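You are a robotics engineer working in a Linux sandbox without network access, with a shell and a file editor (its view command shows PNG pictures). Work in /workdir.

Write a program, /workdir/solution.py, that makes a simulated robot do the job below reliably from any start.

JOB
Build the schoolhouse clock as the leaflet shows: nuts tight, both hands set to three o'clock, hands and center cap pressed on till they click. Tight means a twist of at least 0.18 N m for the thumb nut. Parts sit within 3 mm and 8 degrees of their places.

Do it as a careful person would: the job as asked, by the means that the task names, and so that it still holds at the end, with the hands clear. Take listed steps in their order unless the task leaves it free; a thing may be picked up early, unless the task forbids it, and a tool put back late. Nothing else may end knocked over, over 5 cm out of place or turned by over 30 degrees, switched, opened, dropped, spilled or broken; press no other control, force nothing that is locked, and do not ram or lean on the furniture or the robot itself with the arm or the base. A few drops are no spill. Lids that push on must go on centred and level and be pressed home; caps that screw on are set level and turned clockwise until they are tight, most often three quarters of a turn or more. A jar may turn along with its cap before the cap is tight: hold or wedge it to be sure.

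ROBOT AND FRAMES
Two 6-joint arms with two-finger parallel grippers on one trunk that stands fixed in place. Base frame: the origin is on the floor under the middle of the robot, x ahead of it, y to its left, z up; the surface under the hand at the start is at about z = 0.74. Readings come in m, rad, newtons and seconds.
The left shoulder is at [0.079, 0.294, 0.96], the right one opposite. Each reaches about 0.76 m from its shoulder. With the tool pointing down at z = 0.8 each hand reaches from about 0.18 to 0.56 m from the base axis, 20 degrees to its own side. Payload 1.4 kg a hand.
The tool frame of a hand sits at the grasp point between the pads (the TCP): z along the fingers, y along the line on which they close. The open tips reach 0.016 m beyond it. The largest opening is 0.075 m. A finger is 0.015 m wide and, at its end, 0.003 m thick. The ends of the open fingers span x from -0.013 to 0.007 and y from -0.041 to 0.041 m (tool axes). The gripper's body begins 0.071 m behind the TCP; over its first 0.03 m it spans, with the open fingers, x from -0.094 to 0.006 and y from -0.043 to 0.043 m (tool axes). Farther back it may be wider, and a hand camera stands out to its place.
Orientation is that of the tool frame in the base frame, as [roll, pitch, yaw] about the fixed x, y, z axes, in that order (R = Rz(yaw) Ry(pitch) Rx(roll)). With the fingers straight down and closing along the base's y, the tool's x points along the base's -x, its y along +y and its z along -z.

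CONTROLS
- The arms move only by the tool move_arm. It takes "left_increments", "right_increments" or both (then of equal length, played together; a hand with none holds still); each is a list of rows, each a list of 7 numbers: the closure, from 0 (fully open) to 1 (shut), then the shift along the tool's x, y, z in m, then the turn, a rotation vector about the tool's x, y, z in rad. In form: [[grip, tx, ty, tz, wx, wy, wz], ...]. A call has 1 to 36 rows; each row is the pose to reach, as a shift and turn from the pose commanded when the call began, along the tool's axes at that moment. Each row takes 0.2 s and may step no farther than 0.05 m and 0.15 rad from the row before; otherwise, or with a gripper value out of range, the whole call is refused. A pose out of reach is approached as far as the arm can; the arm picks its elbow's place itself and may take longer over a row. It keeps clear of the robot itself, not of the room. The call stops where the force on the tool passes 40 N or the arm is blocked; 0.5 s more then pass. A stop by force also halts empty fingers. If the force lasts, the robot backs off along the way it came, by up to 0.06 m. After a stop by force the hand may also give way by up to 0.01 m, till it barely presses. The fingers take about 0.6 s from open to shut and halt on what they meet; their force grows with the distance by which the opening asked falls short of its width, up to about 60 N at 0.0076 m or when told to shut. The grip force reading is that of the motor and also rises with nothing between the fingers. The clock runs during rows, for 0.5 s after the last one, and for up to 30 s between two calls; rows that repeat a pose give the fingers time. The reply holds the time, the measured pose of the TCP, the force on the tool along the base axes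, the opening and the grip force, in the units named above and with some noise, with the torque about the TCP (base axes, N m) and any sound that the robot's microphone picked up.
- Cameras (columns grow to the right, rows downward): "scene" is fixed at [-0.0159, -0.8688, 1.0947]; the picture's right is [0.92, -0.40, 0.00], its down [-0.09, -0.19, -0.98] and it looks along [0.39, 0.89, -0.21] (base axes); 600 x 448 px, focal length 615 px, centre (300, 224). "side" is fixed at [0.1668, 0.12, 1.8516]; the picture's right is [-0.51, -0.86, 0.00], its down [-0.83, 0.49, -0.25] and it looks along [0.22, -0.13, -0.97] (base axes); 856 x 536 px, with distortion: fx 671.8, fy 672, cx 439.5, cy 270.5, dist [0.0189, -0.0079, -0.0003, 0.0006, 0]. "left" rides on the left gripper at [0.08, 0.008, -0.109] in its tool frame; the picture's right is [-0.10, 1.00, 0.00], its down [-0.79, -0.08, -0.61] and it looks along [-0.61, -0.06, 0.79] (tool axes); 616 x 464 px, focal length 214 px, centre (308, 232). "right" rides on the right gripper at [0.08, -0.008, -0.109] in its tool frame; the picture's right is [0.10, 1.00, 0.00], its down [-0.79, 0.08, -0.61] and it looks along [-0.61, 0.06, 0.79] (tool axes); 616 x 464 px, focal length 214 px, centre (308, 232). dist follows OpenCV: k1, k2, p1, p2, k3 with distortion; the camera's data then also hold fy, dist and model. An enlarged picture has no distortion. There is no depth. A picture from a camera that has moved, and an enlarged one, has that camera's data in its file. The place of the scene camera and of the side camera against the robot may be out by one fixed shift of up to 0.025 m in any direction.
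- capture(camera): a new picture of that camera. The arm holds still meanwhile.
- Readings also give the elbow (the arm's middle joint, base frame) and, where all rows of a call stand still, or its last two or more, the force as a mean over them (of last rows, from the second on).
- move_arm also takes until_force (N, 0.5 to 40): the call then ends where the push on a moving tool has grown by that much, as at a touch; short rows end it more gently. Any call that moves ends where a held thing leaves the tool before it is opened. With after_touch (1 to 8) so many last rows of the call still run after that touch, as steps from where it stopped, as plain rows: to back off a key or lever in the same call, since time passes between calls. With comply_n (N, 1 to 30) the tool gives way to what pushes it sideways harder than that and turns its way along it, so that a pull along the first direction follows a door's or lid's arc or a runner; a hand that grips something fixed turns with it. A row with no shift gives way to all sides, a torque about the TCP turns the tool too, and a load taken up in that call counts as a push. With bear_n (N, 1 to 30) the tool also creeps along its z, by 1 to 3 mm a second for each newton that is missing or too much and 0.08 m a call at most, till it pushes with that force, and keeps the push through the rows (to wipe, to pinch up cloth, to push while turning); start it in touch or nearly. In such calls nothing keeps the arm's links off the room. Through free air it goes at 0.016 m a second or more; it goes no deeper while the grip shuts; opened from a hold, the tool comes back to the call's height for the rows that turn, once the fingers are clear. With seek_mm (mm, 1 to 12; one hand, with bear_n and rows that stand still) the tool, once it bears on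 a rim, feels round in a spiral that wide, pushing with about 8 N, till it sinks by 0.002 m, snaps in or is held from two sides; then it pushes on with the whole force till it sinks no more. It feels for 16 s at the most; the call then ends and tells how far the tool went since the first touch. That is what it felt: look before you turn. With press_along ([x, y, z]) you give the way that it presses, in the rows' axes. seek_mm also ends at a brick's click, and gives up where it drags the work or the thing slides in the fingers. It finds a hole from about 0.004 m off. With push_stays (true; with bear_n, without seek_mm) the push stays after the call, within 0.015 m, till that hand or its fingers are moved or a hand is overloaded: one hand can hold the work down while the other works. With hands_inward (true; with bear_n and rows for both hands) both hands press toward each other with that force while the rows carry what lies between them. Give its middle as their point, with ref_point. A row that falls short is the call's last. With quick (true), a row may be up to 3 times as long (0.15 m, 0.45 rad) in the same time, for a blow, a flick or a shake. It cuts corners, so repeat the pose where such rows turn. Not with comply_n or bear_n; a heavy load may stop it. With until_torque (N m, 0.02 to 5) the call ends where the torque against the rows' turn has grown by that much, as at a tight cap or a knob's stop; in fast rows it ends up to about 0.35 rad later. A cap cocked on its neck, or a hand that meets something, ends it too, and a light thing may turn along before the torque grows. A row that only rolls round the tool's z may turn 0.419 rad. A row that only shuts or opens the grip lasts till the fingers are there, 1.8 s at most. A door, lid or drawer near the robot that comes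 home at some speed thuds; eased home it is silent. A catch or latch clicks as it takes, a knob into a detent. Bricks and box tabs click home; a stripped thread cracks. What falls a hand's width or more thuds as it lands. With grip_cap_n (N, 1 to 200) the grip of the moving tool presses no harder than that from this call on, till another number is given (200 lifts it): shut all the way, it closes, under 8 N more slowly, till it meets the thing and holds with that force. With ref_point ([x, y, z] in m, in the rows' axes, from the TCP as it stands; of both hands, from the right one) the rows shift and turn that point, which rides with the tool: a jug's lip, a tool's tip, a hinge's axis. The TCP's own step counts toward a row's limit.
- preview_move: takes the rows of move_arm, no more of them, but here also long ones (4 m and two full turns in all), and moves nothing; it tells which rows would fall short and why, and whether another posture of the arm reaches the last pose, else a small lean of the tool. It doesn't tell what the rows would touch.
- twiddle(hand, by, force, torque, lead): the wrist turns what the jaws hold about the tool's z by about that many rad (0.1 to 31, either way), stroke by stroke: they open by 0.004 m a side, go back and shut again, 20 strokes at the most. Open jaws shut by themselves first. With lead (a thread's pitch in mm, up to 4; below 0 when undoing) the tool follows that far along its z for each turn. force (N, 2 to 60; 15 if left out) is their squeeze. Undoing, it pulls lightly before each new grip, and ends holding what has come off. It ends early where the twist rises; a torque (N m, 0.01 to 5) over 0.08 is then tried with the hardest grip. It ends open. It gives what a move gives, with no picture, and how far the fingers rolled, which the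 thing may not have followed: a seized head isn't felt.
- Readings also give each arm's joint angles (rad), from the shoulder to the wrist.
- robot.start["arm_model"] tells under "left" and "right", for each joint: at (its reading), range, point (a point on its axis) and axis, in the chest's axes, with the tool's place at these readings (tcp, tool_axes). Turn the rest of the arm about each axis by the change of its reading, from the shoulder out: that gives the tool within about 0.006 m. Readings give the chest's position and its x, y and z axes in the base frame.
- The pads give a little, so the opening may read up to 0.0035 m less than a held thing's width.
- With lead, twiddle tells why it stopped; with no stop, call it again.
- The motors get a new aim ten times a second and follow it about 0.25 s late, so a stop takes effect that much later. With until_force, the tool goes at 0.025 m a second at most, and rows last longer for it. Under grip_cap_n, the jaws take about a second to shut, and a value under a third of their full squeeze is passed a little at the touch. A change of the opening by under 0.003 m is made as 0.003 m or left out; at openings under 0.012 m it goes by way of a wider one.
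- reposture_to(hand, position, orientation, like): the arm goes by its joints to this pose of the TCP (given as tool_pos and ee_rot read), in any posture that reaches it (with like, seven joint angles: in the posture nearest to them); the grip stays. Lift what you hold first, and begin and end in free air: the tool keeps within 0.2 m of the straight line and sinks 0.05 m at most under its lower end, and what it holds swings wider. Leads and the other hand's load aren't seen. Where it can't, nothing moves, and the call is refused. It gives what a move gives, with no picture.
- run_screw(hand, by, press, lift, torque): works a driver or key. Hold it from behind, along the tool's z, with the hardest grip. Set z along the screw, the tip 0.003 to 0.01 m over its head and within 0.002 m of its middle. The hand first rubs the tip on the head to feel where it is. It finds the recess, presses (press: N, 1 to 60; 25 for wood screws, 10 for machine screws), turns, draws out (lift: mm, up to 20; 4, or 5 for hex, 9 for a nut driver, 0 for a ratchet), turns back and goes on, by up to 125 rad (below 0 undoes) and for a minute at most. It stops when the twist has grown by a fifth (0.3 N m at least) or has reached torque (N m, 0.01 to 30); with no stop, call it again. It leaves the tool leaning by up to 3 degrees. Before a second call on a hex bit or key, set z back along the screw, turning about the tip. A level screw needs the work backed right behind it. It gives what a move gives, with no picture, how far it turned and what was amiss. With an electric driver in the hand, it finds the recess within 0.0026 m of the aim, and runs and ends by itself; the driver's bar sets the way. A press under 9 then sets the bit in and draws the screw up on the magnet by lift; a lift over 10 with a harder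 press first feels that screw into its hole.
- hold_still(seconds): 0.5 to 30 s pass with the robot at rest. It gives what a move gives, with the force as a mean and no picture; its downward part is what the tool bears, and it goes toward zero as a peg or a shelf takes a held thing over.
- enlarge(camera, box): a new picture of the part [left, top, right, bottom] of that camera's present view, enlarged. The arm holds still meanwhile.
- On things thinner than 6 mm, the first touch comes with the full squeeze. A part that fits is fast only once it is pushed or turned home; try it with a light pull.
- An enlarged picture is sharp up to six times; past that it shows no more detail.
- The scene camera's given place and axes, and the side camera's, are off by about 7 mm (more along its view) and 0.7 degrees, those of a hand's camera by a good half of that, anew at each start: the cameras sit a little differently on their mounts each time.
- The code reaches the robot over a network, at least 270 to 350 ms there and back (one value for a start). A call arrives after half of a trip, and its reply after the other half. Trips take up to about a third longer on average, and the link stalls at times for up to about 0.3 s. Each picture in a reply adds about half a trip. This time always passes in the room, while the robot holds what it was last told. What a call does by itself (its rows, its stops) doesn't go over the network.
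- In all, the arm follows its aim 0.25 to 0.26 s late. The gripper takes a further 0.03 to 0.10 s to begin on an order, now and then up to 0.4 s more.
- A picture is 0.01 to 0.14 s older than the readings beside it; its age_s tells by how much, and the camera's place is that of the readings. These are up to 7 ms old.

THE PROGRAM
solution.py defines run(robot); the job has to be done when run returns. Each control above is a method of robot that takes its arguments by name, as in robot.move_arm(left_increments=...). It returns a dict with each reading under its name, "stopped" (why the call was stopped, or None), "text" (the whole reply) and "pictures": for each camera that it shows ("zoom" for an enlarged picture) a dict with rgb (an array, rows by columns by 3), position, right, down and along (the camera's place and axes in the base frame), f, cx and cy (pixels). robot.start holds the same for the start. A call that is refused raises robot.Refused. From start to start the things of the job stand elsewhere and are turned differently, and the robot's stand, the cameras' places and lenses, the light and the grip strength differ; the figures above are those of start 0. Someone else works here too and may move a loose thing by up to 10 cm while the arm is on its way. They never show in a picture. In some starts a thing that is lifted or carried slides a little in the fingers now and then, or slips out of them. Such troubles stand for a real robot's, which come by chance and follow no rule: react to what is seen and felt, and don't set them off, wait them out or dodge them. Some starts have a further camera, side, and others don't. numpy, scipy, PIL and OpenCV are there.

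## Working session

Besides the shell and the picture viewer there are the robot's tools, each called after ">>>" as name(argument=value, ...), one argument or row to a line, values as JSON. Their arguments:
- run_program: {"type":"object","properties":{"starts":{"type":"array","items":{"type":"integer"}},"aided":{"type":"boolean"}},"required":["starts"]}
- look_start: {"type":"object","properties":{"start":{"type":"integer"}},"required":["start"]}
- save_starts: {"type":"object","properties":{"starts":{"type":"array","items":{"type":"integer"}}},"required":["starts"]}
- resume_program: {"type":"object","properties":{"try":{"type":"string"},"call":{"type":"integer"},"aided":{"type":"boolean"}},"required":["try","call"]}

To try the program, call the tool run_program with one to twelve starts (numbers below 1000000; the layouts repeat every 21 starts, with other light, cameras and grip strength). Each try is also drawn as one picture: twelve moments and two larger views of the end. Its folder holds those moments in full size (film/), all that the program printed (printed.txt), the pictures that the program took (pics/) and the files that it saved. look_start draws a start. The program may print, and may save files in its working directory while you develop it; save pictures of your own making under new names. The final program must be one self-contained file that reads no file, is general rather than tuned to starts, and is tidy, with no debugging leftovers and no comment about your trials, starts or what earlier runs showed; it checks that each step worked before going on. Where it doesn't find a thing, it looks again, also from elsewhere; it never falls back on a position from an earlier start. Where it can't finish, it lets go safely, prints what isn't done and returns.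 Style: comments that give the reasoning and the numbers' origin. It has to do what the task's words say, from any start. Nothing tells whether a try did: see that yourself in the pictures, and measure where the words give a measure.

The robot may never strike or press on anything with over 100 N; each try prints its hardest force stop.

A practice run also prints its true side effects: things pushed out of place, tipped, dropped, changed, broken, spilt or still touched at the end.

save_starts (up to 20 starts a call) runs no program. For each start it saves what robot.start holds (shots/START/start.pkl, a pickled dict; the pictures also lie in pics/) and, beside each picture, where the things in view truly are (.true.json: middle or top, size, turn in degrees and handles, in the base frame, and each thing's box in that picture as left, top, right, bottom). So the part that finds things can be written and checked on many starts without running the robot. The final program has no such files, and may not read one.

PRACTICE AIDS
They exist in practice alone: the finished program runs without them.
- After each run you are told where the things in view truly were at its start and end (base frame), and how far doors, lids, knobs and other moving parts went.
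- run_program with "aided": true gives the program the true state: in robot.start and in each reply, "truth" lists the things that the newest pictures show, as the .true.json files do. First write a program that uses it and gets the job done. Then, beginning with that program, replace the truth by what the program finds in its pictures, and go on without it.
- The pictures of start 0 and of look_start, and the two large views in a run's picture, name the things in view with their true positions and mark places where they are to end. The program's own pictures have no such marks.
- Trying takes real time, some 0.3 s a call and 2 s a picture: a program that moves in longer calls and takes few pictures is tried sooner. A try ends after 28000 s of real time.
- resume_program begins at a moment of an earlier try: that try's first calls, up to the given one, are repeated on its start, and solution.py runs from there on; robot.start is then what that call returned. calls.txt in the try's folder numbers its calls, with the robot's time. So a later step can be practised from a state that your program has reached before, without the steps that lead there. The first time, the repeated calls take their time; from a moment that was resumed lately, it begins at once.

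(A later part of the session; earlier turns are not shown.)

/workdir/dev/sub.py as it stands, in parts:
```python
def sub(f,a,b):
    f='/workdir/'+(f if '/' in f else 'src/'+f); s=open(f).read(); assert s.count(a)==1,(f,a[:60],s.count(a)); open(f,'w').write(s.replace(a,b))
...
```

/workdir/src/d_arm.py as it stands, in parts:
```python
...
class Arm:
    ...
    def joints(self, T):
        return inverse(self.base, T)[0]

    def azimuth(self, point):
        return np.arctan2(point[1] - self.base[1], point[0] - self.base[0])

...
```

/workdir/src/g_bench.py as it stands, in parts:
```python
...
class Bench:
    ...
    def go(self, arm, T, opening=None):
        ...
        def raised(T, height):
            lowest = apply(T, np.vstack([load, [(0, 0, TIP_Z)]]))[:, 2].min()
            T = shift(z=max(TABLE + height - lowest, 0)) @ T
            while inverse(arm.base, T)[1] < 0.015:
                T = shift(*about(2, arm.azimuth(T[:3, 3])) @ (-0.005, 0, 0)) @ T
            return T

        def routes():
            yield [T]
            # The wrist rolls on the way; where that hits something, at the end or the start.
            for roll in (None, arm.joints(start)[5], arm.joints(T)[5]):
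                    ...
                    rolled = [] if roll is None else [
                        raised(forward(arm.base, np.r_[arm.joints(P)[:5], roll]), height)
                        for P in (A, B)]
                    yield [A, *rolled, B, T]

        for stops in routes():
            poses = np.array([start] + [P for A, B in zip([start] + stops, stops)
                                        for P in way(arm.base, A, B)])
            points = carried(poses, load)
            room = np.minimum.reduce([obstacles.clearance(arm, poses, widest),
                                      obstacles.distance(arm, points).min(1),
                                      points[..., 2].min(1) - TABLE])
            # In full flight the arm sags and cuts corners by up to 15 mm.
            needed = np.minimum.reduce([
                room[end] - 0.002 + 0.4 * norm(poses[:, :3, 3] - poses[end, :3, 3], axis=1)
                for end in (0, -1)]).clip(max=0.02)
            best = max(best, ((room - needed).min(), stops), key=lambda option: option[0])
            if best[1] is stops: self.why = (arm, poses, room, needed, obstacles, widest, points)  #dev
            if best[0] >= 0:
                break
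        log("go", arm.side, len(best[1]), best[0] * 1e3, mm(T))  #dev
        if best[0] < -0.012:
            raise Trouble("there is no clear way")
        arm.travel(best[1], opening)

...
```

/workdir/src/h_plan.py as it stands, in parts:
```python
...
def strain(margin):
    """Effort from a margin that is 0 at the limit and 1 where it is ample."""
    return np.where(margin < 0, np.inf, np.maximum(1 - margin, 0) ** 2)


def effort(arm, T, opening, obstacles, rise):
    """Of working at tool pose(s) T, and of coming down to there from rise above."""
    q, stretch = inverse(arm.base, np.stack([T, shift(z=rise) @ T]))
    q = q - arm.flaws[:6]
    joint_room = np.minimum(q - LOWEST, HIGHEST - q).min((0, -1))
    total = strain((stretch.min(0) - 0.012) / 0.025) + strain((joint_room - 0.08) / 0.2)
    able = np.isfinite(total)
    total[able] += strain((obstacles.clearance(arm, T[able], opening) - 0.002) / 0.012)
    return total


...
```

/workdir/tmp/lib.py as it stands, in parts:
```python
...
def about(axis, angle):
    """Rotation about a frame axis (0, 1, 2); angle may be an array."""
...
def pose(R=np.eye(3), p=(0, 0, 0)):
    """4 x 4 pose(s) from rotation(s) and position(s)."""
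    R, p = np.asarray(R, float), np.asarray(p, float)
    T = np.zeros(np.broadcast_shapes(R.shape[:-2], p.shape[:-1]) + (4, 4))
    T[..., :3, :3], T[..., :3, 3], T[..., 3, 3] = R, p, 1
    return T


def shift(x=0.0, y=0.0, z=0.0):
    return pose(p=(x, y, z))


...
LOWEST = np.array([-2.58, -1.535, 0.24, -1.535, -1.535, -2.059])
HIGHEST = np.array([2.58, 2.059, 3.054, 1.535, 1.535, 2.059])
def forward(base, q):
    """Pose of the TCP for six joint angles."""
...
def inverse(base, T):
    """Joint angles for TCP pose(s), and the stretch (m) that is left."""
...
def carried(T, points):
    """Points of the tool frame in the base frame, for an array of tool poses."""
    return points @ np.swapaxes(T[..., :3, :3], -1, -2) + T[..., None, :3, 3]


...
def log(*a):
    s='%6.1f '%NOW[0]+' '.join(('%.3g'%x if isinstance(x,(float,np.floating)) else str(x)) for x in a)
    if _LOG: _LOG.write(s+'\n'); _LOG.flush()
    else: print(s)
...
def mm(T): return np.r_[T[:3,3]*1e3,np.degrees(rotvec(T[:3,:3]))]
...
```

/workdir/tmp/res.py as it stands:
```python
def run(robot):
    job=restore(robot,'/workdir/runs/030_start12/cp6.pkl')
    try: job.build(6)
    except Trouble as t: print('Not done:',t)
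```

```bash
cd /workdir && cat src/c_vision.py src/e_sight.py; cat dev/tools.py dev/build.py dev/res.sh dev/lg.sh dev/dry.py dev/sub.py
```

```text
# ------------------------------------------------------------------ vision
# Hue, its tolerance (degrees), and the ranges of saturation and value of each
# material.  They are wide because every picture has its own exposure and cast.
MATERIALS = {
    "yellow": (48, 13, 0.50, 1.1, 50, 300), "green": (116, 50, 0.30, 1.1, 20, 300),
    "blue": (225, 18, 0.42, 1.1, 30, 300), "red": (358, 14, 0.40, 1.1, 45, 300),
    "wood": (37, 16, 0.18, 0.68, 60, 300), "post": (23, 9, 0.42, 0.85, 40, 235),
    "steel": (0, 999, -1, 0.30, 40, 300), "white": (0, 999, -1, 0.22, 130, 300),
    "roof": (222, 30, 0.18, 0.60, 35, 165), "dark": (0, 999, -1, 0.45, -20, 135),
}


def ramp(x, width):
    return np.clip(0.5 + x / width, 0, 1)


def likeness(material, rgb, bright=None):
    """How much (0..1) pixels look like a material; dark is relative to bright."""
    hsv = cv2.cvtColor(np.ascontiguousarray(rgb, np.float32), cv2.COLOR_RGB2HSV)
    h, s, v = hsv[..., 0], hsv[..., 1], hsv[..., 2]
    hue, tolerance, s0, s1, v0, v1 = MATERIALS[material]
    if material == "dark":
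        s = s * v / (v + 15)               # noise must not pass for colour
    like = (ramp(tolerance - np.abs((h - hue + 180) % 360 - 180), 6) * ramp(s - s0, 0.12)
            * ramp(s1 - s, 0.12) * ramp(v - v0, 20) * ramp(v1 - v, 30))
    if material == "dark":
        bright = np.percentile(v, 75) if bright is None else bright
        like = like * ramp(0.66 - v / np.maximum(bright, 70), 0.15)
    return like


def tints(rgb):
    """Logarithms of blue over red, of green over both, and of green; shade keeps the first two."""
    red, green, blue = np.log(cv2.GaussianBlur(np.float32(rgb), (0, 0), 1.3) + 4).transpose(2, 0, 1)
    return blue - red, green - (blue + red) / 2, green


def white_balance(rgb):
    """Gains that make the table, which fills most of this picture, a neutral grey."""
    tint, cast, level = tints(rgb)
    grey = (np.abs(tint) < 0.45) & (np.abs(cast) < 0.15) & (level > 4.4)
    if grey.mean() < 0.1:
        return np.ones(3, np.float32)
    tint, cast = np.percentile(tint[grey], 65) - 0.03, np.median(cast[grey]) - 0.015
    return np.exp([tint / 2 + cast / 3, -2 * cast / 3, cast / 3 - tint / 2], dtype=np.float32)


def hull(uv):
    return cv2.convexHull(uv.astype(np.float32), returnPoints=False)[:, 0]


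def paint(image, uv, value):
    corners = np.round(np.clip(uv[hull(uv)], -2e4, 2e4) * 16).astype(np.int32)
    cv2.fillConvexPoly(image, corners, value, 8, 4)


class View:
    """A picture, the camera's pose, and the pixels that the hand hides."""

    def __init__(self, rgb, f, centre, T):
        self.rgb, self.f, self.centre, self.T = rgb, f, np.asarray(centre, float), T
        self.height, self.width = rgb.shape[:2]
        self.hidden = np.zeros(rgb.shape[:2], np.uint8)

    def pixels(self, points):
        C = (np.asarray(points) - self.T[:3, 3]) @ self.T[:3, :3]
        return self.f * C[..., :2] / np.maximum(C[..., 2:], 1e-3) + self.centre

    def on_plane(self, uv, z):
        """The points at height z that these pixels look at."""
        uv = (np.asarray(uv, float) - self.centre) / self.f
        ray = np.concatenate([uv, np.ones(uv.shape[:-1] + (1,))], -1) @ self.T[:3, :3].T
        return self.T[:3, 3] + ray * (z - self.T[2, 3]) / np.minimum(ray[..., 2:], -1e-3)

    def inside(self, uv, border=0):
        return ((uv >= border) & (uv <= (self.width - 1 - border,
                                         self.height - 1 - border))).all(-1)

    def labels(self, shape, T):
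        """For each pixel, 1 + the index of the piece that is seen there."""
        image = np.zeros((self.height, self.width), np.uint8)
        for k, (piece, _) in enumerate(shape):
            paint(image, self.pixels(apply(T, piece)), k + 1)
        return image

    def hide(self, shape, T):
        """Mask what the shape covers, and 0.7 mm round it at the fingertips."""
        size = 2 * int(2 + 0.005 * self.f) + 1
        self.hidden |= cv2.dilate(self.labels(shape, T), np.ones((size, size))) > 0

    def window(self, low, high, size):
        """The part between two pixel corners, scaled to about size pixels."""
        x0, y0 = np.clip(low, 0, (self.width - 8, self.height - 8)).astype(int)
        x1, y1 = np.clip(high, (x0 + 8, y0 + 8), (self.width, self.height)).astype(int)
        scale = min(1.0, size / max(x1 - x0, y1 - y0))
        rgb = cv2.resize(self.rgb[y0:y1, x0:x1], None, fx=scale, fy=scale,
                         interpolation=cv2.INTER_AREA)
        view = View(rgb, self.f * scale, (self.centre - (x0, y0) + 0.5) * scale - 0.5, self.T)
        view.hidden = cv2.resize(self.hidden[y0:y1, x0:x1], rgb.shape[1::-1],
                                 interpolation=cv2.INTER_NEAREST)
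        return view


def outline(view, shape, T, spacing=5.0):
    """Visible points where one material of the shape borders on another.

    Gives the points (shape frame), their outward normals in the picture, and
    their materials.
    """
    points, normals, index = [], [], []
    for k, (piece, material) in enumerate(shape):
        uv = view.pixels(apply(T, piece))
        a = hull(uv)
        b = np.roll(a, -1)
        side = uv[b] - uv[a]
        length = norm(side, axis=1) + 1e-9
        run = np.r_[0, np.cumsum(length)]
        if material == "unseen" or run[-1] > 2e4:
            continue
        s = np.arange(spacing / 2, run[-1], spacing)
        e = np.searchsorted(run, s) - 1
        t = ((s - run[e]) / length[e])[:, None]
        points.append(piece[a[e]] * (1 - t) + piece[b[e]] * t)
        normals.append(np.c_[side[e, 1], -side[e, 0]] / length[e, None])
        index.append(np.full(len(s), k + 1))
    if not points:
        return np.zeros((0, 3)), np.zeros((0, 2)), np.zeros(0, str)
    points, normals, index = (np.concatenate(x) for x in (points, normals, index))
    uv = view.pixels(apply(T, points))
    keep = view.inside(uv, 4)
    points, normals, index, uv = points[keep], normals[keep], index[keep], uv[keep]

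    def beside(image, distance):
        u, v = np.round(uv + distance * normals).astype(int).T
        return image[v, u]

    labels = view.labels(shape, T)
    materials = np.array([""] + [material for _, material in shape])
    outer = beside(labels, 2.5)
    keep = ((beside(labels, -1.5) == index) & (outer < index)
            & (materials[outer] != materials[index]) & (beside(view.hidden, 0) == 0))
    return points[keep], normals[keep], materials[index[keep]]


def find_edges(view, uv, normals, materials, reach):
    """Along each normal, the offset (px) at which its material ends."""
    s = np.arange(-reach - 5, reach + 6.0)
    profile = 0
    for sideways in (-1, 0, 1):
        q = (uv + sideways * normals[:, ::-1] * (-1, 1))[:, None] + s[:, None] * normals[:, None]
        profile = profile + cv2.remap(view.rgb, q.astype(np.float32), None, cv2.INTER_LINEAR,
                                      borderMode=cv2.BORDER_REPLICATE) / 3
    gradient = np.gradient(profile, axis=1)
    slope = norm(gradient, axis=2)
    drop = np.zeros(slope.shape)
    for material in set(materials):
        rows = materials == material
        like = likeness(material, profile[rows], profile[rows].max((1, 2))[:, None])
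        drop[rows] = sum(np.roll(like, k, 1) - np.roll(like, -k, 1) for k in (2, 3)) / 2
    peak = (slope >= np.roll(slope, 1, 1)) & (slope > np.roll(slope, -1, 1))
    score = np.maximum(drop, 0) * slope / (slope + 12) * (peak & (np.abs(s) <= reach))
    rows = np.arange(len(uv))
    k = np.argmax(score * np.exp(-0.7 * (s / reach) ** 2), 1)
    found = score[rows, k] > 0.08
    # The centroid of the gradient's peak places the edge to a tenth of a pixel.
    k, near = np.clip(k, 2, len(s) - 3), np.arange(-2, 3)
    weight = np.stack([(gradient[rows, k + j] * gradient[rows, k]).sum(1) for j in near], 1)
    weight = np.maximum(weight - 0.25 * slope[rows, k, None] ** 2, 0)
    return s[k] + weight @ near / (weight.sum(1) + 1e-9), found


def fit(view, shape, T, sigma, reaches=(16, 8, 4, 3)):
    """Move the shape until its outline lies on the edges in the picture.

    sigma is how far the pose may differ from T, along and about its own axes;
    reaches say how far (px) edges are sought in each round.  Gives the pose
    and the share of the outline that was matched.
    """
    prior, stiffness = T, np.diag(1 / np.asarray(sigma, float) ** 2)
    for reach in reaches:
        points, normals, materials = outline(view, shape, T)
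        if len(points) < 10:
            return T, 0.0
        uv = view.pixels(apply(T, points))
        offset, found = find_edges(view, uv, normals, materials, reach)
        if found.sum() < 10:
            return T, 0.0
        edges = (uv + offset[:, None] * normals)[found]
        points, normals = points[found], normals[found]
        for step in range(6):
            local = inv(view.T) @ T
            C = apply(local, points)
            errors = ((view.pixels(apply(T, points)) - edges) * normals).sum(1)
            g = np.c_[normals, -(normals * C[:, :2]).sum(1) / C[:, 2]] * view.f / C[:, 2:]
            g = g @ local[:3, :3]
            jacobian = np.c_[g, np.cross(points, g)]
            # Wrong edges lose their weight as the scale shrinks to a pixel.
            weight = (1 + (errors / max(1.0, reach / 2 * 0.6 ** step)) ** 2) ** -2
            pull = jacobian.T @ (weight * errors) + stiffness @ twist(inv(prior) @ T)
            T = T @ untwist(-np.linalg.solve((jacobian.T * weight) @ jacobian + stiffness, pull))
    matched = np.abs(errors) < np.maximum(1.5, 0.3 * MM * view.f / C[:, 2])
    return T, float(matched.sum() / len(found))


def corners(shape, T):
    return apply(T, np.vstack([piece for piece, _ in shape]))


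def match(view, shape, T, search, turns=(0.0,), plane=None):
    """Slide the shape's silhouette over the picture, by up to search (m).

    The shape stays in the plane with this normal (its own xy plane if None).
    Gives the best pose and its score: 1 where each material fills its place
    and ends there, 0 where nothing is seen, below 0 on bare table.
    """
    uv = view.pixels(np.vstack([corners(shape, T @ spin(a)) for a in turns[::4]]))
    middle = corners(shape, T).mean(0)
    pad = search * view.f / max(apply(inv(view.T), middle)[2], 0.05) + 0.1 * np.ptp(uv, axis=0)
    size = min(260, 56 * (np.ptp(uv, axis=0) + 2 * pad).max() / np.ptp(uv, axis=0).max())
    part = view.window(uv.min(0) - pad, uv.max(0) + pad, size)
    reach = int(pad.max() * part.f / view.f) + 1
    materials = np.array([""] + [material for _, material in shape])
    evidence = {m: cv2.copyMakeBorder((2 * likeness(m, part.rgb) - 1) * (part.hidden == 0),
                                      *[reach] * 4, cv2.BORDER_CONSTANT, value=0)
                for m in set(materials) - {"", "unseen", "steel"}}
    best = (-np.inf, T, None)
    for angle in turns:
        seen, total, area = materials[part.labels(shape, T @ spin(angle))], 0, 1
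        for material, image in evidence.items():
            inside = (seen == material).astype(np.float32)
            stencil = 2 * inside - cv2.dilate(inside, np.ones((7, 7)))
            total = total + cv2.matchTemplate(image.astype(np.float32), stencil, cv2.TM_CCORR)
            area += np.abs(stencil).sum()
        _, score, _, at = cv2.minMaxLoc(total / area)
        if score > best[0]:
            best = (score, T @ spin(angle), np.array(at) - reach)
    score, T, moved_by = best
    normal = T[:3, 2] if plane is None else plane
    ray = part.T[:3, :3] @ np.r_[(part.pixels(middle) + moved_by - part.centre) / part.f, 1]
    point = part.T[:3, 3] + ray * ((middle - part.T[:3, 3]) @ normal) / (ray @ normal)
    return shift(*(point - middle)) @ T, score


# --------------------------------------------------------------- measuring
# For each part: the material to look for, the number of turns to try in the
# first match, and its teeth.
LOOKS = {
    "back": ("wood", 24, 0), "dial": ("red", 24, 0),
    "minute gear": ("yellow", 1, 10), "double gear": ("green", 1, 30),
    "hour gear": ("blue", 1, 32), "nut": ("dark", 1, 0),
    "hour hand": ("red", 24, 0), "minute hand": ("blue", 36, 0), "cap": ("yellow", 1, 0),
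}
LARGE = ("back", "dial")
REACH = 0.80       # nothing farther from both shoulders can belong to the job


def find_mount(arm):
    """Place the camera against the open fingers, which it always sees; True if done."""
    fingers = finger_shape(arm.width)
    view = arm.look(apply(arm.tool, [(x, y, z) for x in (-0.02, 0.01) for y in (-0.045, 0.045)
                                     for z in (-0.012, TIP_Z)]), 1.25)
    view.hidden[:] = 0
    results = []
    # The given place is least sure along the line of sight.
    for depth in (0, -8, 8):
        T = shift(*view.T[:3, 2] * depth * MM) @ arm.tool
        T, _ = match(view, fingers, T, 0.012, plane=view.T[:3, 2])
        results.append(fit(view, fingers, T, [4 * MM] * 3 + [0.007] * 3, (30, 16, 8, 4, 3)))
    T, share = max(results, key=lambda result: result[1])
    snap("fingers", view, (fingers, T))  #dev
    log("mount", [round(r[1], 2) for r in results], mm(inv(arm.tool) @ T))  #dev
    if share > 0.8:
        arm.mount = inv(T) @ view.T
    return share > 0.8


def blobs(view, name, level=TABLE):
    """Places where a patch of the part's colour and about its size is seen."""
    shape, material = SHAPES[name], LOOKS[name][0]
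    is_material = np.array([False] + [m == material for _, m in shape])
    points = corners(shape, np.eye(4))
    mask = (likeness(material, view.rgb) > 0.5) & (view.hidden == 0)
    _, _, stats, centres = cv2.connectedComponentsWithStats(mask.astype(np.uint8))
    for area, uv in zip(stats[1:, cv2.CC_STAT_AREA], centres[1:]):
        if area < 8:
            continue
        T = shift(*view.on_plane(uv, level + 0.3 * points[:, 2].max())[:2], level)
        if np.hypot(T[0, 3] - 0.06, abs(T[1, 3]) - 0.3) > REACH:
            continue
        box = np.ptp(view.pixels(apply(T, points)), axis=0).prod()
        if 0.03 * box < area < 1.6 * box:
            if 0.35 < area / max(is_material[view.labels(shape, T)].sum(), 1) < 1.75:
                yield T


def place_in(view, name, T, search, sigma, turns=None, shape=None):
    """A part's pose from one picture and a guess; also how well it fits (0..1).

    The guess may be off by search (m) and by these turns (any turn if None).
    """
    _, steps, teeth = LOOKS[name]
    shape, large = shape or SHAPES[name], name in LARGE
    guesses = [T]
    if turns is None and steps > 1:
        T, score = match(view, shape, T, search, np.arange(steps) * 2 * np.pi / steps)
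        if score < 0:
            return T, 0.0
        # A house looks much the same after a quarter turn, so all four are fitted.
        guesses = [T @ spin(k * np.pi / 2) for k in range(4 if large else 1)]
        search, turns = (0.03 if large else 0), (0, -0.1, 0.1)
    results = []
    for T in guesses:
        if search > 5 * MM:
            T, _ = match(view, shape, T, search, turns or (0,))
        T, score = match(view, shape, T, 4 * MM)
        if score < 0.05:
            results.append((T, 0.0))
            continue
        reaches = (30, 20, 12, 8, 4, 3) if large else (12, 8, 4, 3)
        results += [fit(view, shape, T @ spin(k * np.pi / 2 / max(teeth, 1)), sigma, reaches)
                    for k in range(4 if teeth else 1)]
    return max(results, key=lambda result: result[1])


class Calibration:
    """Learns the arms' flaws from how one thing that lies flat on the table looks.

    Every picture tells the camera's height and lean, and since the thing stays
    where it is, two pictures also tell the rest.
    """

    def __init__(self, arms):
        self.arms = arms
        self.sightings = []

    def add(self, arm, T):
        """T is the pose that the arm has just measured; gives it corrected."""
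        seen = inv(arm.tool @ arm.mount) @ T
        self.sightings.append((self.arms.index(arm), arm.joints(arm.reading), seen))
        flaws = least_squares(self.misfit, np.concatenate([a.flaws for a in self.arms]),
                              loss="soft_l1", f_scale=3.0, x_scale=np.tile(FLAWS_SIGMA, 2),
                              max_nfev=20).x
        for a, own in zip(self.arms, flaws.reshape(2, -1)):
            a.flaws = own
        return arm.tool @ arm.mount @ seen

    def misfit(self, flaws):
        flaws, rows = flaws.reshape(2, -1), []
        for k, q, seen in self.sightings:
            arm = self.arms[k]
            T = forward(arm.base, q + arm.errors(q, flaws[k])) @ arm.mount @ seen
            rows.append([T[2, 3] - TABLE, T[0, 2], T[1, 2], T[0, 3], T[1, 3], yaw_of(T)])
        rows = np.array(rows)
        rows[:, 3:] = wrap(rows[:, 3:] - rows[0, 3:])
        rows[:, 3:] -= rows[:, 3:].mean(0)
        return np.r_[((flaws - FLAWS) / FLAWS_SIGMA).ravel(),
                     (rows / (MM, 0.005, 0.005, MM, MM, 0.005)).ravel()]


def lookout(arm, point, roll=0.0, tilt=0.0, distance=0.15):
    """A tool pose from which the point shows just before the fingertips.

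    The tool leans further where the arm would not reach otherwise.
    """
    for tilt in np.arange(tilt, 1.0, 0.05):
        R = tool_axes(arm.azimuth(point), tilt) @ about(2, -roll)
        T = pose(R, np.asarray(point) - R @ (0.03, 0, distance))
        if inverse(arm.base, T)[1] > 0.03:
            break
    return T


def outlook(arm, inward, radius, tilt, height):
    """A tool pose high over the table, swung towards the robot's middle by inward."""
    azimuth = -np.sign(arm.base[1]) * inward
    return pose(tool_axes(azimuth, tilt), np.r_[arm.base[:2], TABLE + height]
                + about(2, azimuth) @ (radius, 0, 0))
import pickle, time, os
np.set_printoptions(precision=2,suppress=True,linewidth=190)
_LOG=open('log.txt','a') if os.path.basename(os.getcwd())!='workdir' else None
NOW=[0.0]
def log(*a):
    s='%6.1f '%NOW[0]+' '.join(('%.3g'%x if isinstance(x,(float,np.floating)) else str(x)) for x in a)
    if _LOG: _LOG.write(s+'\n'); _LOG.flush()
    else: print(s)
_PLAY=open('play.txt','a') if _LOG else None
_CMD={}
def record(kind,arm,options,rows):
    r=arm.reply; NOW[0]=r['time_s']; n=len(rows)
    st=arm.robot.start
    C=_CMD.get(arm.side,pose(Rotation.from_euler('xyz',st[arm.side+'_ee_rot']).as_matrix(),st[arm.side+'_tool_pos']))
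    cs=np.array([C@untwist(x) for x in rows]); _CMD[arm.side]=cs[-1]
    import sys as _s
    who=[]; f=_s._getframe(2)
    while f and len(who)<4: who.append(f.f_code.co_name); f=f.f_back
    with open('cmd.pk','ab') as fh: pickle.dump((NOW[0],arm.side,who,arm.joints(cs),arm.joints(arm.reading),r[arm.side+'_joint angles'] if arm.side+'_joint angles' in r else None,r[arm.side+'_ft_force'],r[arm.side+'_wrist_torque']),fh)
    _PLAY.write('%6.1f %s %s n=%d %s | %s\n'%(r['time_s'],kind,arm.side,n,options,r['text'].replace('\n',' ; '))); _PLAY.flush()
def said(r):
    skip=('time_s','left_','right_','chest','left joints','right joints')
    return ' ; '.join(l for l in r['text'].split('\n') if l.strip() and not l.startswith(skip))
def mm(T): return np.r_[T[:3,3]*1e3,np.degrees(rotvec(T[:3,:3]))]
_N=[0]
def draw(view,*things):
    im=np.clip(view.rgb,0,255).astype(np.uint8).copy()
    for shape,T in things:
        P,n,m=outline(view,shape,T)
        for u,v in view.pixels(apply(T,P)).round().astype(int): im[v:v+2,u:u+2]=(255,0,255)
    return np.ascontiguousarray(im[...,::-1])
def snap(tag,view,*things):
    _N[0]+=1
    jpg=cv2.imencode('.jpg',np.clip(view.rgb,0,255).astype(np.uint8)[...,::-1],[cv2.IMWRITE_JPEG_QUALITY,96,cv2.IMWRITE_JPEG_SAMPLING_FACTOR,cv2.IMWRITE_JPEG_SAMPLING_FACTOR_444])[1]
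    named=[(next((k for k,v in SHAPES.items() if v is shape),shape),T) for shape,T in things]
    pickle.dump((jpg,view.f,view.centre,view.T,cv2.imencode('.png',view.hidden)[1],named),open('s%04d_%03d_%s.pk'%(NOW[0],_N[0],tag.replace(' ','')),'wb'))
def unsnap(path):
    jpg,f,c,T,h,named=pickle.load(open(path,'rb'))
    v=View(cv2.imdecode(jpg,1)[...,::-1].astype(np.float32),f,c,T); v.hidden=cv2.imdecode(h,0)
    return v,[(SHAPES[s] if isinstance(s,str) else s,T) for s,T in named]
def sheet(ims,cols=3,w=460,out='/workdir/tmp/m.png'):
    T=[]
    for label,im in ims:
        im=cv2.resize(im,(w,w*464//616),interpolation=cv2.INTER_AREA); cv2.putText(im,label,(3,14),0,.45,(0,255,255),1); T.append(im)
    T+=[T[0]*0]*(-len(T)%cols)
    cv2.imwrite(out,np.vstack([np.hstack(T[i:i+cols]) for i in range(0,len(T),cols)]))
NAMES={'back':'clock back','minute gear':'minute gear','double gear':'double gear','hour gear':'hour gear','dial':'clock dial','nut':'thumb nut','hour hand':'short hour hand','minute hand':'long minute hand','cap':'center cap'}
OFFS={'back':(0,20.5),'dial':(0,19.5),'hour hand':(12.5,0),'minute hand':(0,23.5)}
def truths(r,name):
    out=[]
    for t in r['truth']:
        if t['name']==NAMES[name]:
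            T=pose(about(2,np.radians(t.get('yaw',0))),[*t['centre'][:2],t['foot_top_z'][0]])@shift(*(-MM*np.array(OFFS.get(name,(0,0)))))
            out.append(T@spin(np.pi/2) if name=='minute hand' else T)
    return out
class Counted:
    def __init__(s,robot): s._r=robot; s.start=robot.start; s.calls=0
    def __getattr__(s,k):
        f=getattr(s._r,k)
        def g(*a,**kw):
            s.calls+=1; return f(*a,**kw)
        return g
def checkpoint(job,k):
    ix=lambda p: None if p is None else job.parts.index(p)
    views=[(v.rgb.astype(np.uint8),v.f,v.centre,v.T,v.hidden) for a,r,v in getattr(job,'views',[])] if k==-1 else []
    pickle.dump(dict(arms=[{n:(ix(v) if n=='load' else v) for n,v in a.__dict__.items() if n not in('robot','reply')} for a in job.arms],
      parts=[{n:v for n,v in p.__dict__.items() if n!='shape'} for p in job.parts],room=job.room.__dict__,station=job.station,axle=job.axle,views=views,
      pictures={c:{n:(v if n!='rgb' else np.asarray(v,np.uint8)) for n,v in job.arms[0].robot.start['pictures'][c].items()} for c in('left','right')}),open('cp%d.pkl'%k,'wb'))
    log('=====',k,'calls',getattr(job.arms[0].robot,'calls',0),'cpu',time.process_time())
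def restore(robot,path):
    S=pickle.load(open(path,'rb')); robot=Counted(robot); robot.start=dict(robot.start,pictures=S['pictures']); job=Job(robot)
    for a,d in zip(job.arms,S['arms']):
        a.__dict__.update(d); a.load=None if d['load'] is None else job.parts[d['load']]
    for p,d in zip(job.parts,S['parts']): p.__dict__.update(d)
    job.room=Room.__new__(Room); job.room.__dict__.update(S['room']); job.station=S['station']; job.axle=S['axle']
    return job
import sys, glob, re
final='--final' in sys.argv
extra=[a for a in sys.argv[1:] if not a.startswith('--')]
text=''
for f in sorted(glob.glob('/workdir/src/*.py')):
    text+=open(f).read()
if final:
    text=''.join(l for l in text.splitlines(True) if not l.rstrip().endswith('#dev'))
else:
    text+='\n\n'+open('/workdir/dev/tools.py').read()
for f in extra: text+='\n\n'+open(f).read()
out='/workdir/tmp/lib.py' if '--lib' in sys.argv else '/workdir/solution.py'
open(out,'w').write(text)
compile(text,out,'exec')
#!/bin/bash
# res.sh RUN K : build a program that resumes at checkpoint K
cd /workdir; d=$(ls -d runs/$1*|head -1)
cat > tmp/res.py <<P
def run(robot):
    job=restore(robot,'/workdir/$d/cp$2.pkl')
    try: job.build($2)
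    except Trouble as t: print('Not done:',t)
P
python3 dev/build.py tmp/res.py $3; grep "===== $2 " $d/log.txt
#!/bin/bash
# lg.sh RUN FROM [N] : log from a marker on, without routine lines
sed -n "/$2/,\$p" /workdir/runs/$1*/log.txt | grep -v -e ' go ' -e tipped | tr -s ' ' | cut -c1-130 | head -${3:-200}
# planner dry run: python3 dev/dry.py [-v] files...
exec(open('/workdir/dev/lib.py').read())
VERB='-v' in sys.argv
_log=log; out=[]
def log(*a):
    if VERB: _log(*a)
    if a[0]=='station': out.append('st(%.2f,%.2f) c%.1f n%.2f f%.2f'%(*a[1],a[2],a[3],a[4]))
    if a[0]=='go' and a[3]<-6: 
        arm,poses,room,needed,ob,op,pts=job.why; k=np.argmin(room-needed); c,r=hand_balls(op); P=np.vstack([apply(poses[k],c),pts[k]]); rr=np.r_[r,np.zeros(len(pts[k]))]
        d=ob.distance(arm,P)-rr; b=np.argmin(d)
        out.append('\n   !go%.0f [%d/%d room %.0f need %.0f ball %s at %s d %.0f ends %.0f %.0f wall %s]\n  '%(a[3],k,len(poses),room[k]*1e3,needed[k]*1e3,(c[b]*1e3).round() if b<len(c) else 'load',(P[b]*1e3).round(),d[b]*1e3,room[0]*1e3,room[-1]*1e3,ob.room.ends))
def checkpoint(*a): pass
class R: start=pickle.load(open('/workdir/shots/0/start.pkl','rb'))
SH={'minute gear':'mg','double gear':'dg','hour gear':'hg','dial':'D','nut':'n','hour hand':'hh','minute hand':'mh','cap':'c','back':'B'}
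def put_at(arm,T): arm.reading=arm.aim=arm.nominal(T)
def travel(arm,stops,opening=None):
    put_at(arm,stops[-1])
    if opening is not None: arm.width=arm.opening=opening
Arm.travel=travel
class Dry(Job):
    def pick(s,arm,part,yaw,tilt):
        H=grasp(part.name,yaw,tilt); s.rest(s.other(arm)); s.go(arm,shift(z=headroom(part.name)+.01)@part.pose@H,opening_for(part.name))
        put_at(arm,shift(z=.022)@part.pose@H); arm.load,arm.grasp,arm.held,part.pose=part,H,inv(H),None; arm.width=GRIPS[part.name][0]*MM
        out.append('%s:%s%d'%(SH[part.name],arm.side[0].upper(),round(tilt*10)))
    def put(s,arm,T):
        s.go(arm,arm.tool_for(shift(z=.025)@T)); p=arm.load; put_at(arm,arm.tool_for(shift(z=headroom(p.name))@T)); p.pose=T; arm.load=None; out[-1]+='>'
    def fit_part(s,part):
        place,turn,hover,_,final=SEATS[part.name]
        arm,yaw,tilt,more=s.prepare(part,s.seat_efforts(part.name,s.back.pose)); s.pick(arm,part,yaw,tilt)
        F=Fitting(s,arm,part,place,(turn or 0)+more); s.go(arm,F.goal(hover)); part.seat=shift(*np.r_[place,final]*MM)@spin(F.turn); arm.load=None
    def slide_clock(s,clock): out.append('TURN%d'%np.degrees(wrap(yaw_of(clock)-yaw_of(s.back.pose)))); s.back.pose=clock
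    def approach(s,F): s.go(F.arm,F.goal(F.hover))
    def hold_down(s,arm,T): s.rest(s.other(arm)); s.go(arm,shift(z=.025)@s.back.pose@T,0); out.append('gap%.0f'%(s.best_gap*1e3))
    def start_nut(s,F): F.part.seat=shift(*np.r_[F.place,28]*MM); F.arm.load=None
    def screw_down(s,*a): pass
    def let_go(s,*a): pass
    def see_clock(s,*a): pass
    def see_fitted(s,*a): pass
Arm.rise=lambda *a: None
for f in [a for a in sys.argv[1:] if a[0]!='-']:
    S=pickle.load(open(f,'rb')); job=Dry(R); out.clear(); t=time.time()
    for a,d in zip(job.arms,S['arms']): a.flaws=d['flaws']; put_at(a,outlook(a,*OUTLOOKS[0]))
    for p,d in zip(job.parts,S['parts']): p.pose=d[1] if isinstance(d,tuple) else d['pose']
    if S['room'] is None: continue
    job.room=Room.__new__(Room); job.room.__dict__.update(S['room'])
    try: job.build()
    except Trouble as e: out.append('TROUBLE '+str(e))
    print(f.split('/')[1],' '.join(out),'%.0fs'%(time.time()-t),flush=True)
def sub(f,a,b):
    f='/workdir/'+(f if '/' in f else 'src/'+f); s=open(f).read(); assert s.count(a)==1,(f,a[:60],s.count(a)); open(f,'w').write(s.replace(a,b))
def cut(f,a,z,b):
    """replace from the start of a up to (not including) z"""
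    f='/workdir/'+(f if '/' in f else 'src/'+f); s=open(f).read(); assert s.count(a)==1,(f,a[:60],s.count(a)); i=s.index(a); j=s.index(z,i+1) if z else len(s); open(f,'w').write(s[:i]+b+s[j:])
```

```bash
cd /workdir && cat > /tmp/e.py <<'E'
from sub import *
sub('g_bench.py','''                T = shift(*about(2, arm.azimuth(T[:3, 3])) @ (-0.005, 0, 0)) @ T
            return T
''','''                T = shift(*about(2, arm.azimuth(T[:3, 3])) @ (-0.005, 0, 0)) @ T
            # High up, the wrist cannot keep the tool upright.
            q = arm.joints(T)
            q[3] = min(q[3], HIGHEST[3] + arm.flaws[3] - 0.1)
            return forward(arm.base, q)
''')
sub('g_bench.py','''            points = carried(poses, load)
''','''            if arm.joint_room(poses[1:]).min() < 0.02:
                continue
            points = carried(poses, load)
''')
sub('d_arm.py','''    def azimuth(self, point):''','''    def joint_room(self, T):
        """How far (rad) the joints are from their ends at true pose(s) T."""
        q = self.joints(T) - self.flaws[:6]
        return np.minimum(q - LOWEST, HIGHEST - q).min(-1)

    def azimuth(self, point):''')
sub('h_plan.py','''    q, stretch = inverse(arm.base, np.stack([T, shift(z=rise) @ T]))
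    q = q - arm.flaws[:6]
    joint_room = np.minimum(q - LOWEST, HIGHEST - q).min((0, -1))
    total = strain((stretch.min(0) - 0.012) / 0.025) + strain((joint_room - 0.08) / 0.2)
''','''    both = np.stack([T, shift(z=rise) @ T])
    total = (strain((inverse(arm.base, both)[1].min(0) - 0.012) / 0.025)
             + strain((arm.joint_room(both).min(0) - 0.08) / 0.2))
''')
sub('g_bench.py','''        log("go", arm.side, len(best[1]), best[0] * 1e3, mm(T))  #dev''','''        log("go", arm.side, len(best[1] or ()), best[0] * 1e3, mm(T))  #dev''')
E
PYTHONPATH=dev python3 /tmp/e.py; ls runs | tail -8; dev/res.sh 033 9; grep ===== runs/030_start12/log.txt; tail -5 runs/033*/log.txt; wc -l runs/033*/calls.txt; sed -n '684,690p' runs/033*/calls.txt | cut -c1-150
```

```text
028_start4
029_start12
029_start3
030_start12
030_start3
031_start12
032_start12
033_start12
1262.8 ===== 9 calls 255 cpu 8.21
 100.5 ===== -1 calls 65 cpu 4.45
 153.8 ===== 0 calls 101 cpu 5.64
 189.8 ===== 1 calls 127 cpu 6.19
 225.2 ===== 2 calls 153 cpu 6.92
 267.4 ===== 3 calls 180 cpu 7.81
 313.7 ===== 4 calls 210 cpu 8.72
 546.4 ===== 5 calls 319 cpu 10.8
 783.3 ===== 6 calls 431 cpu 13
1280.8    close in [ 1.5  0.9 -0.3]
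1282.1 grip cap 15.7
1283.5   tipped? 0.833 0.907 [ 1.03  0.81 -0.71  1.16  1.24  2.44]
1283.5 load cap 0.833 15.7 change [ 1.15  0.75 -0.76 -0.    0.    2.36] in tool [ 0.2   0.2  18.96]
1283.5 go right 3 -0.6 [395.58  63.14 838.69 176.79 -31.8   -0.64]
699 runs/033_start12/calls.txt
684 1262.8 s move_arm
685 1263.1 s enlarge
686 1263.6 s enlarge
687 1270.8 s move_arm
688 1274.7 s move_arm
689 1275.0 s capture
690 1275.5 s enlarge
```

>>> resume_program(
  try="033_start12",
  call=686,
)

```text
start 12: the program ran to its end; ended at 1319 s after 31 calls; force stops 0; side effects: none; picture: runs/034_start12/film.png
truly, at the start (base frame, m): clock back middle [0.46, 0.066, 0.77], turned 85.0 degrees; minute gear middle [0.31, 0.107, 0.763], turned 84.0 degrees; double gear middle [0.26, 0.011, 0.747], turned 131.0 degrees; hour gear middle [0.527, -0.179, 0.755], turned -43.0 degrees; clock dial middle [0.403, 0.308, 0.746], turned 20.0 degrees; thumb nut middle [0.342, -0.076, 0.745], turned 39.0 degrees; thumb nut middle [0.564, -0.07, 0.745], turned 64.0 degrees; thumb nut middle [0.377, -0.19, 0.745], turned 69.0 degrees; short hour hand middle [0.284, -0.204, 0.744], turned 65.0 degrees; long minute hand middle [0.244, 0.332, 0.744], turned 4.0 degrees; center cap middle [0.507, -0.267, 0.745], turned 36.0 degrees; blue bead middle [0.315, -0.266, 0.748], turned -90.0 degrees; yellow bead middle [0.381, -0.266, 0.748], turned -90.0 degrees; red bead middle [0.447, -0.266, 0.748], turned -90.0 degrees; yellow bead middle [0.315, -0.332, 0.748], turned -90.0 degrees; blue bead middle [0.381, -0.332, 0.748], turned -90.0 degrees
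truly, at the end (base frame, m): clock back middle [0.383, 0.052, 0.77], turned 114.0 degrees; minute gear middle [0.402, 0.06, 0.771], turned -165.0 degrees; hour gear middle [0.402, 0.06, 0.77], turned 75.0 degrees; clock dial middle [0.384, 0.052, 0.77], turned 114.0 degrees; thumb nut middle [0.326, 0.026, 0.773], turned 95.0 degrees; thumb nut middle [0.431, 0.136, 0.773], turned 82.0 degrees; thumb nut middle [0.478, 0.031, 0.773], turned 148.0 degrees; short hour hand middle [0.396, 0.072, 0.781], turned 114.0 degrees; long minute hand middle [0.381, 0.051, 0.79], turned 114.0 degrees; center cap middle [0.402, 0.06, 0.8], turned -163.0 degrees; yellow bead middle [0.315, -0.332, 0.748], turned -90.0 degrees; blue bead middle [0.315, -0.266, 0.748], turned -90.0 degrees; red bead middle [0.315, -0.398, 0.748], turned -90.0 degrees; blue bead middle [0.381, -0.332, 0.748], turned -90.0 degrees; yellow bead middle [0.381, -0.266, 0.748], turned -90.0 degrees; green bead middle [0.381, -0.398, 0.748], turned -90.0 degrees
```

```bash
cd /workdir && cat runs/034_start12/log.txt | tr -s ' ' | cut -c1-150 | tail -50; cat runs/034_start12/printed.txt | tail -5
```

```text
 0.0 ===== 9 calls 0 cpu 1.5
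 0.0 PLAN cap pick 0.000511 seat 0.0528 direct 0.831 staged inf
 0.0 PICK cap right 0 0
 0.0 go left 3 0.146 [ 220. 300. 1000. 0. 180. 0.]
1270.8 go right 1 3.39 [ 500.3 -257.92 790.4 1.43 179.99 0. ]
1274.6 locate cap 0.868 [ 501.61 -261.38 739.02 0. 0. 24.49] moved [ 1.31 -3.46 -0.98]
1277.0 locate cap 0.978 [ 502.33 -262.18 739.46 -0.02 0.03 31.01] moved [ 0.72 -0.79 0.44]
1279.4 close in [-1.58 0.64 -0.74]
1280.6 grip cap 15.7
1282.0 tipped? 0.83 0.849 [-0.28 0.45 -1.46 0.61 -0.16 -4.46]
1282.0 load cap 0.83 15.7 change [-0.3 0.42 -1.43 0. 0. -0.45] in tool [-1.27 0.19 19.18]
1282.0 go right 3 2 [396.73 62.67 838.92 176.74 -31.79 0.44]
1292.3 clock 0.769 [396.28 65.14 742.41 0.07 0.19 115.27]
1292.3 load cap 1 15.7 change [-0.43 0.19 0.72 0. 0. 0.69] in tool [-0.81 0.13 18.47]
1296.0 at [-0.19 0.3 ] 67.1 0 push 0 [0.4, -0.6, 0.2] 
1296.0 clock 0.763 [396.96 63.99 742.88 0.12 0.17 115.03]
1296.0 load cap 0.906 15.7 change [ 0.02 -0.02 -0.04 0.01 0.01 -1.93] in tool [-0.83 0.12 18.51]
1299.6 at [2.11 0.4 ] 56 0 push 2 [3.3, 4.1, 2.5] 
1299.6 CAUGHT cap 1 [2.11 0.4 ] in tool [-1.77 -1.22]
1300.8 at [2.5 1.65] 54.8 0 push 4 [-2.7, -5.6, 4.2] 
1302.1 at [2.07 1.08] 54.5 0 push 5.5 [0.4, 0.5, 5.3] 
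1303.3 at [2.01 1.15] 54.2 0 push 7 [0.9, 1.8, 6.5] 
1304.5 at [2.29 2.36] 52.7 0 push 8.5 [-2.2, -3.0, 7.7] heard: snap
1308.7 clock 0.767 [393.95 64.22 742.62 0.21 0.23 115.14]
1308.7 FITTED cap 0.914 [-0.3 -0.35 0.46 -0.01 0.01 -0.43]
1308.7 go right 3 0.665 [ 220. -300. 1000. 0. 180. 0.]
```

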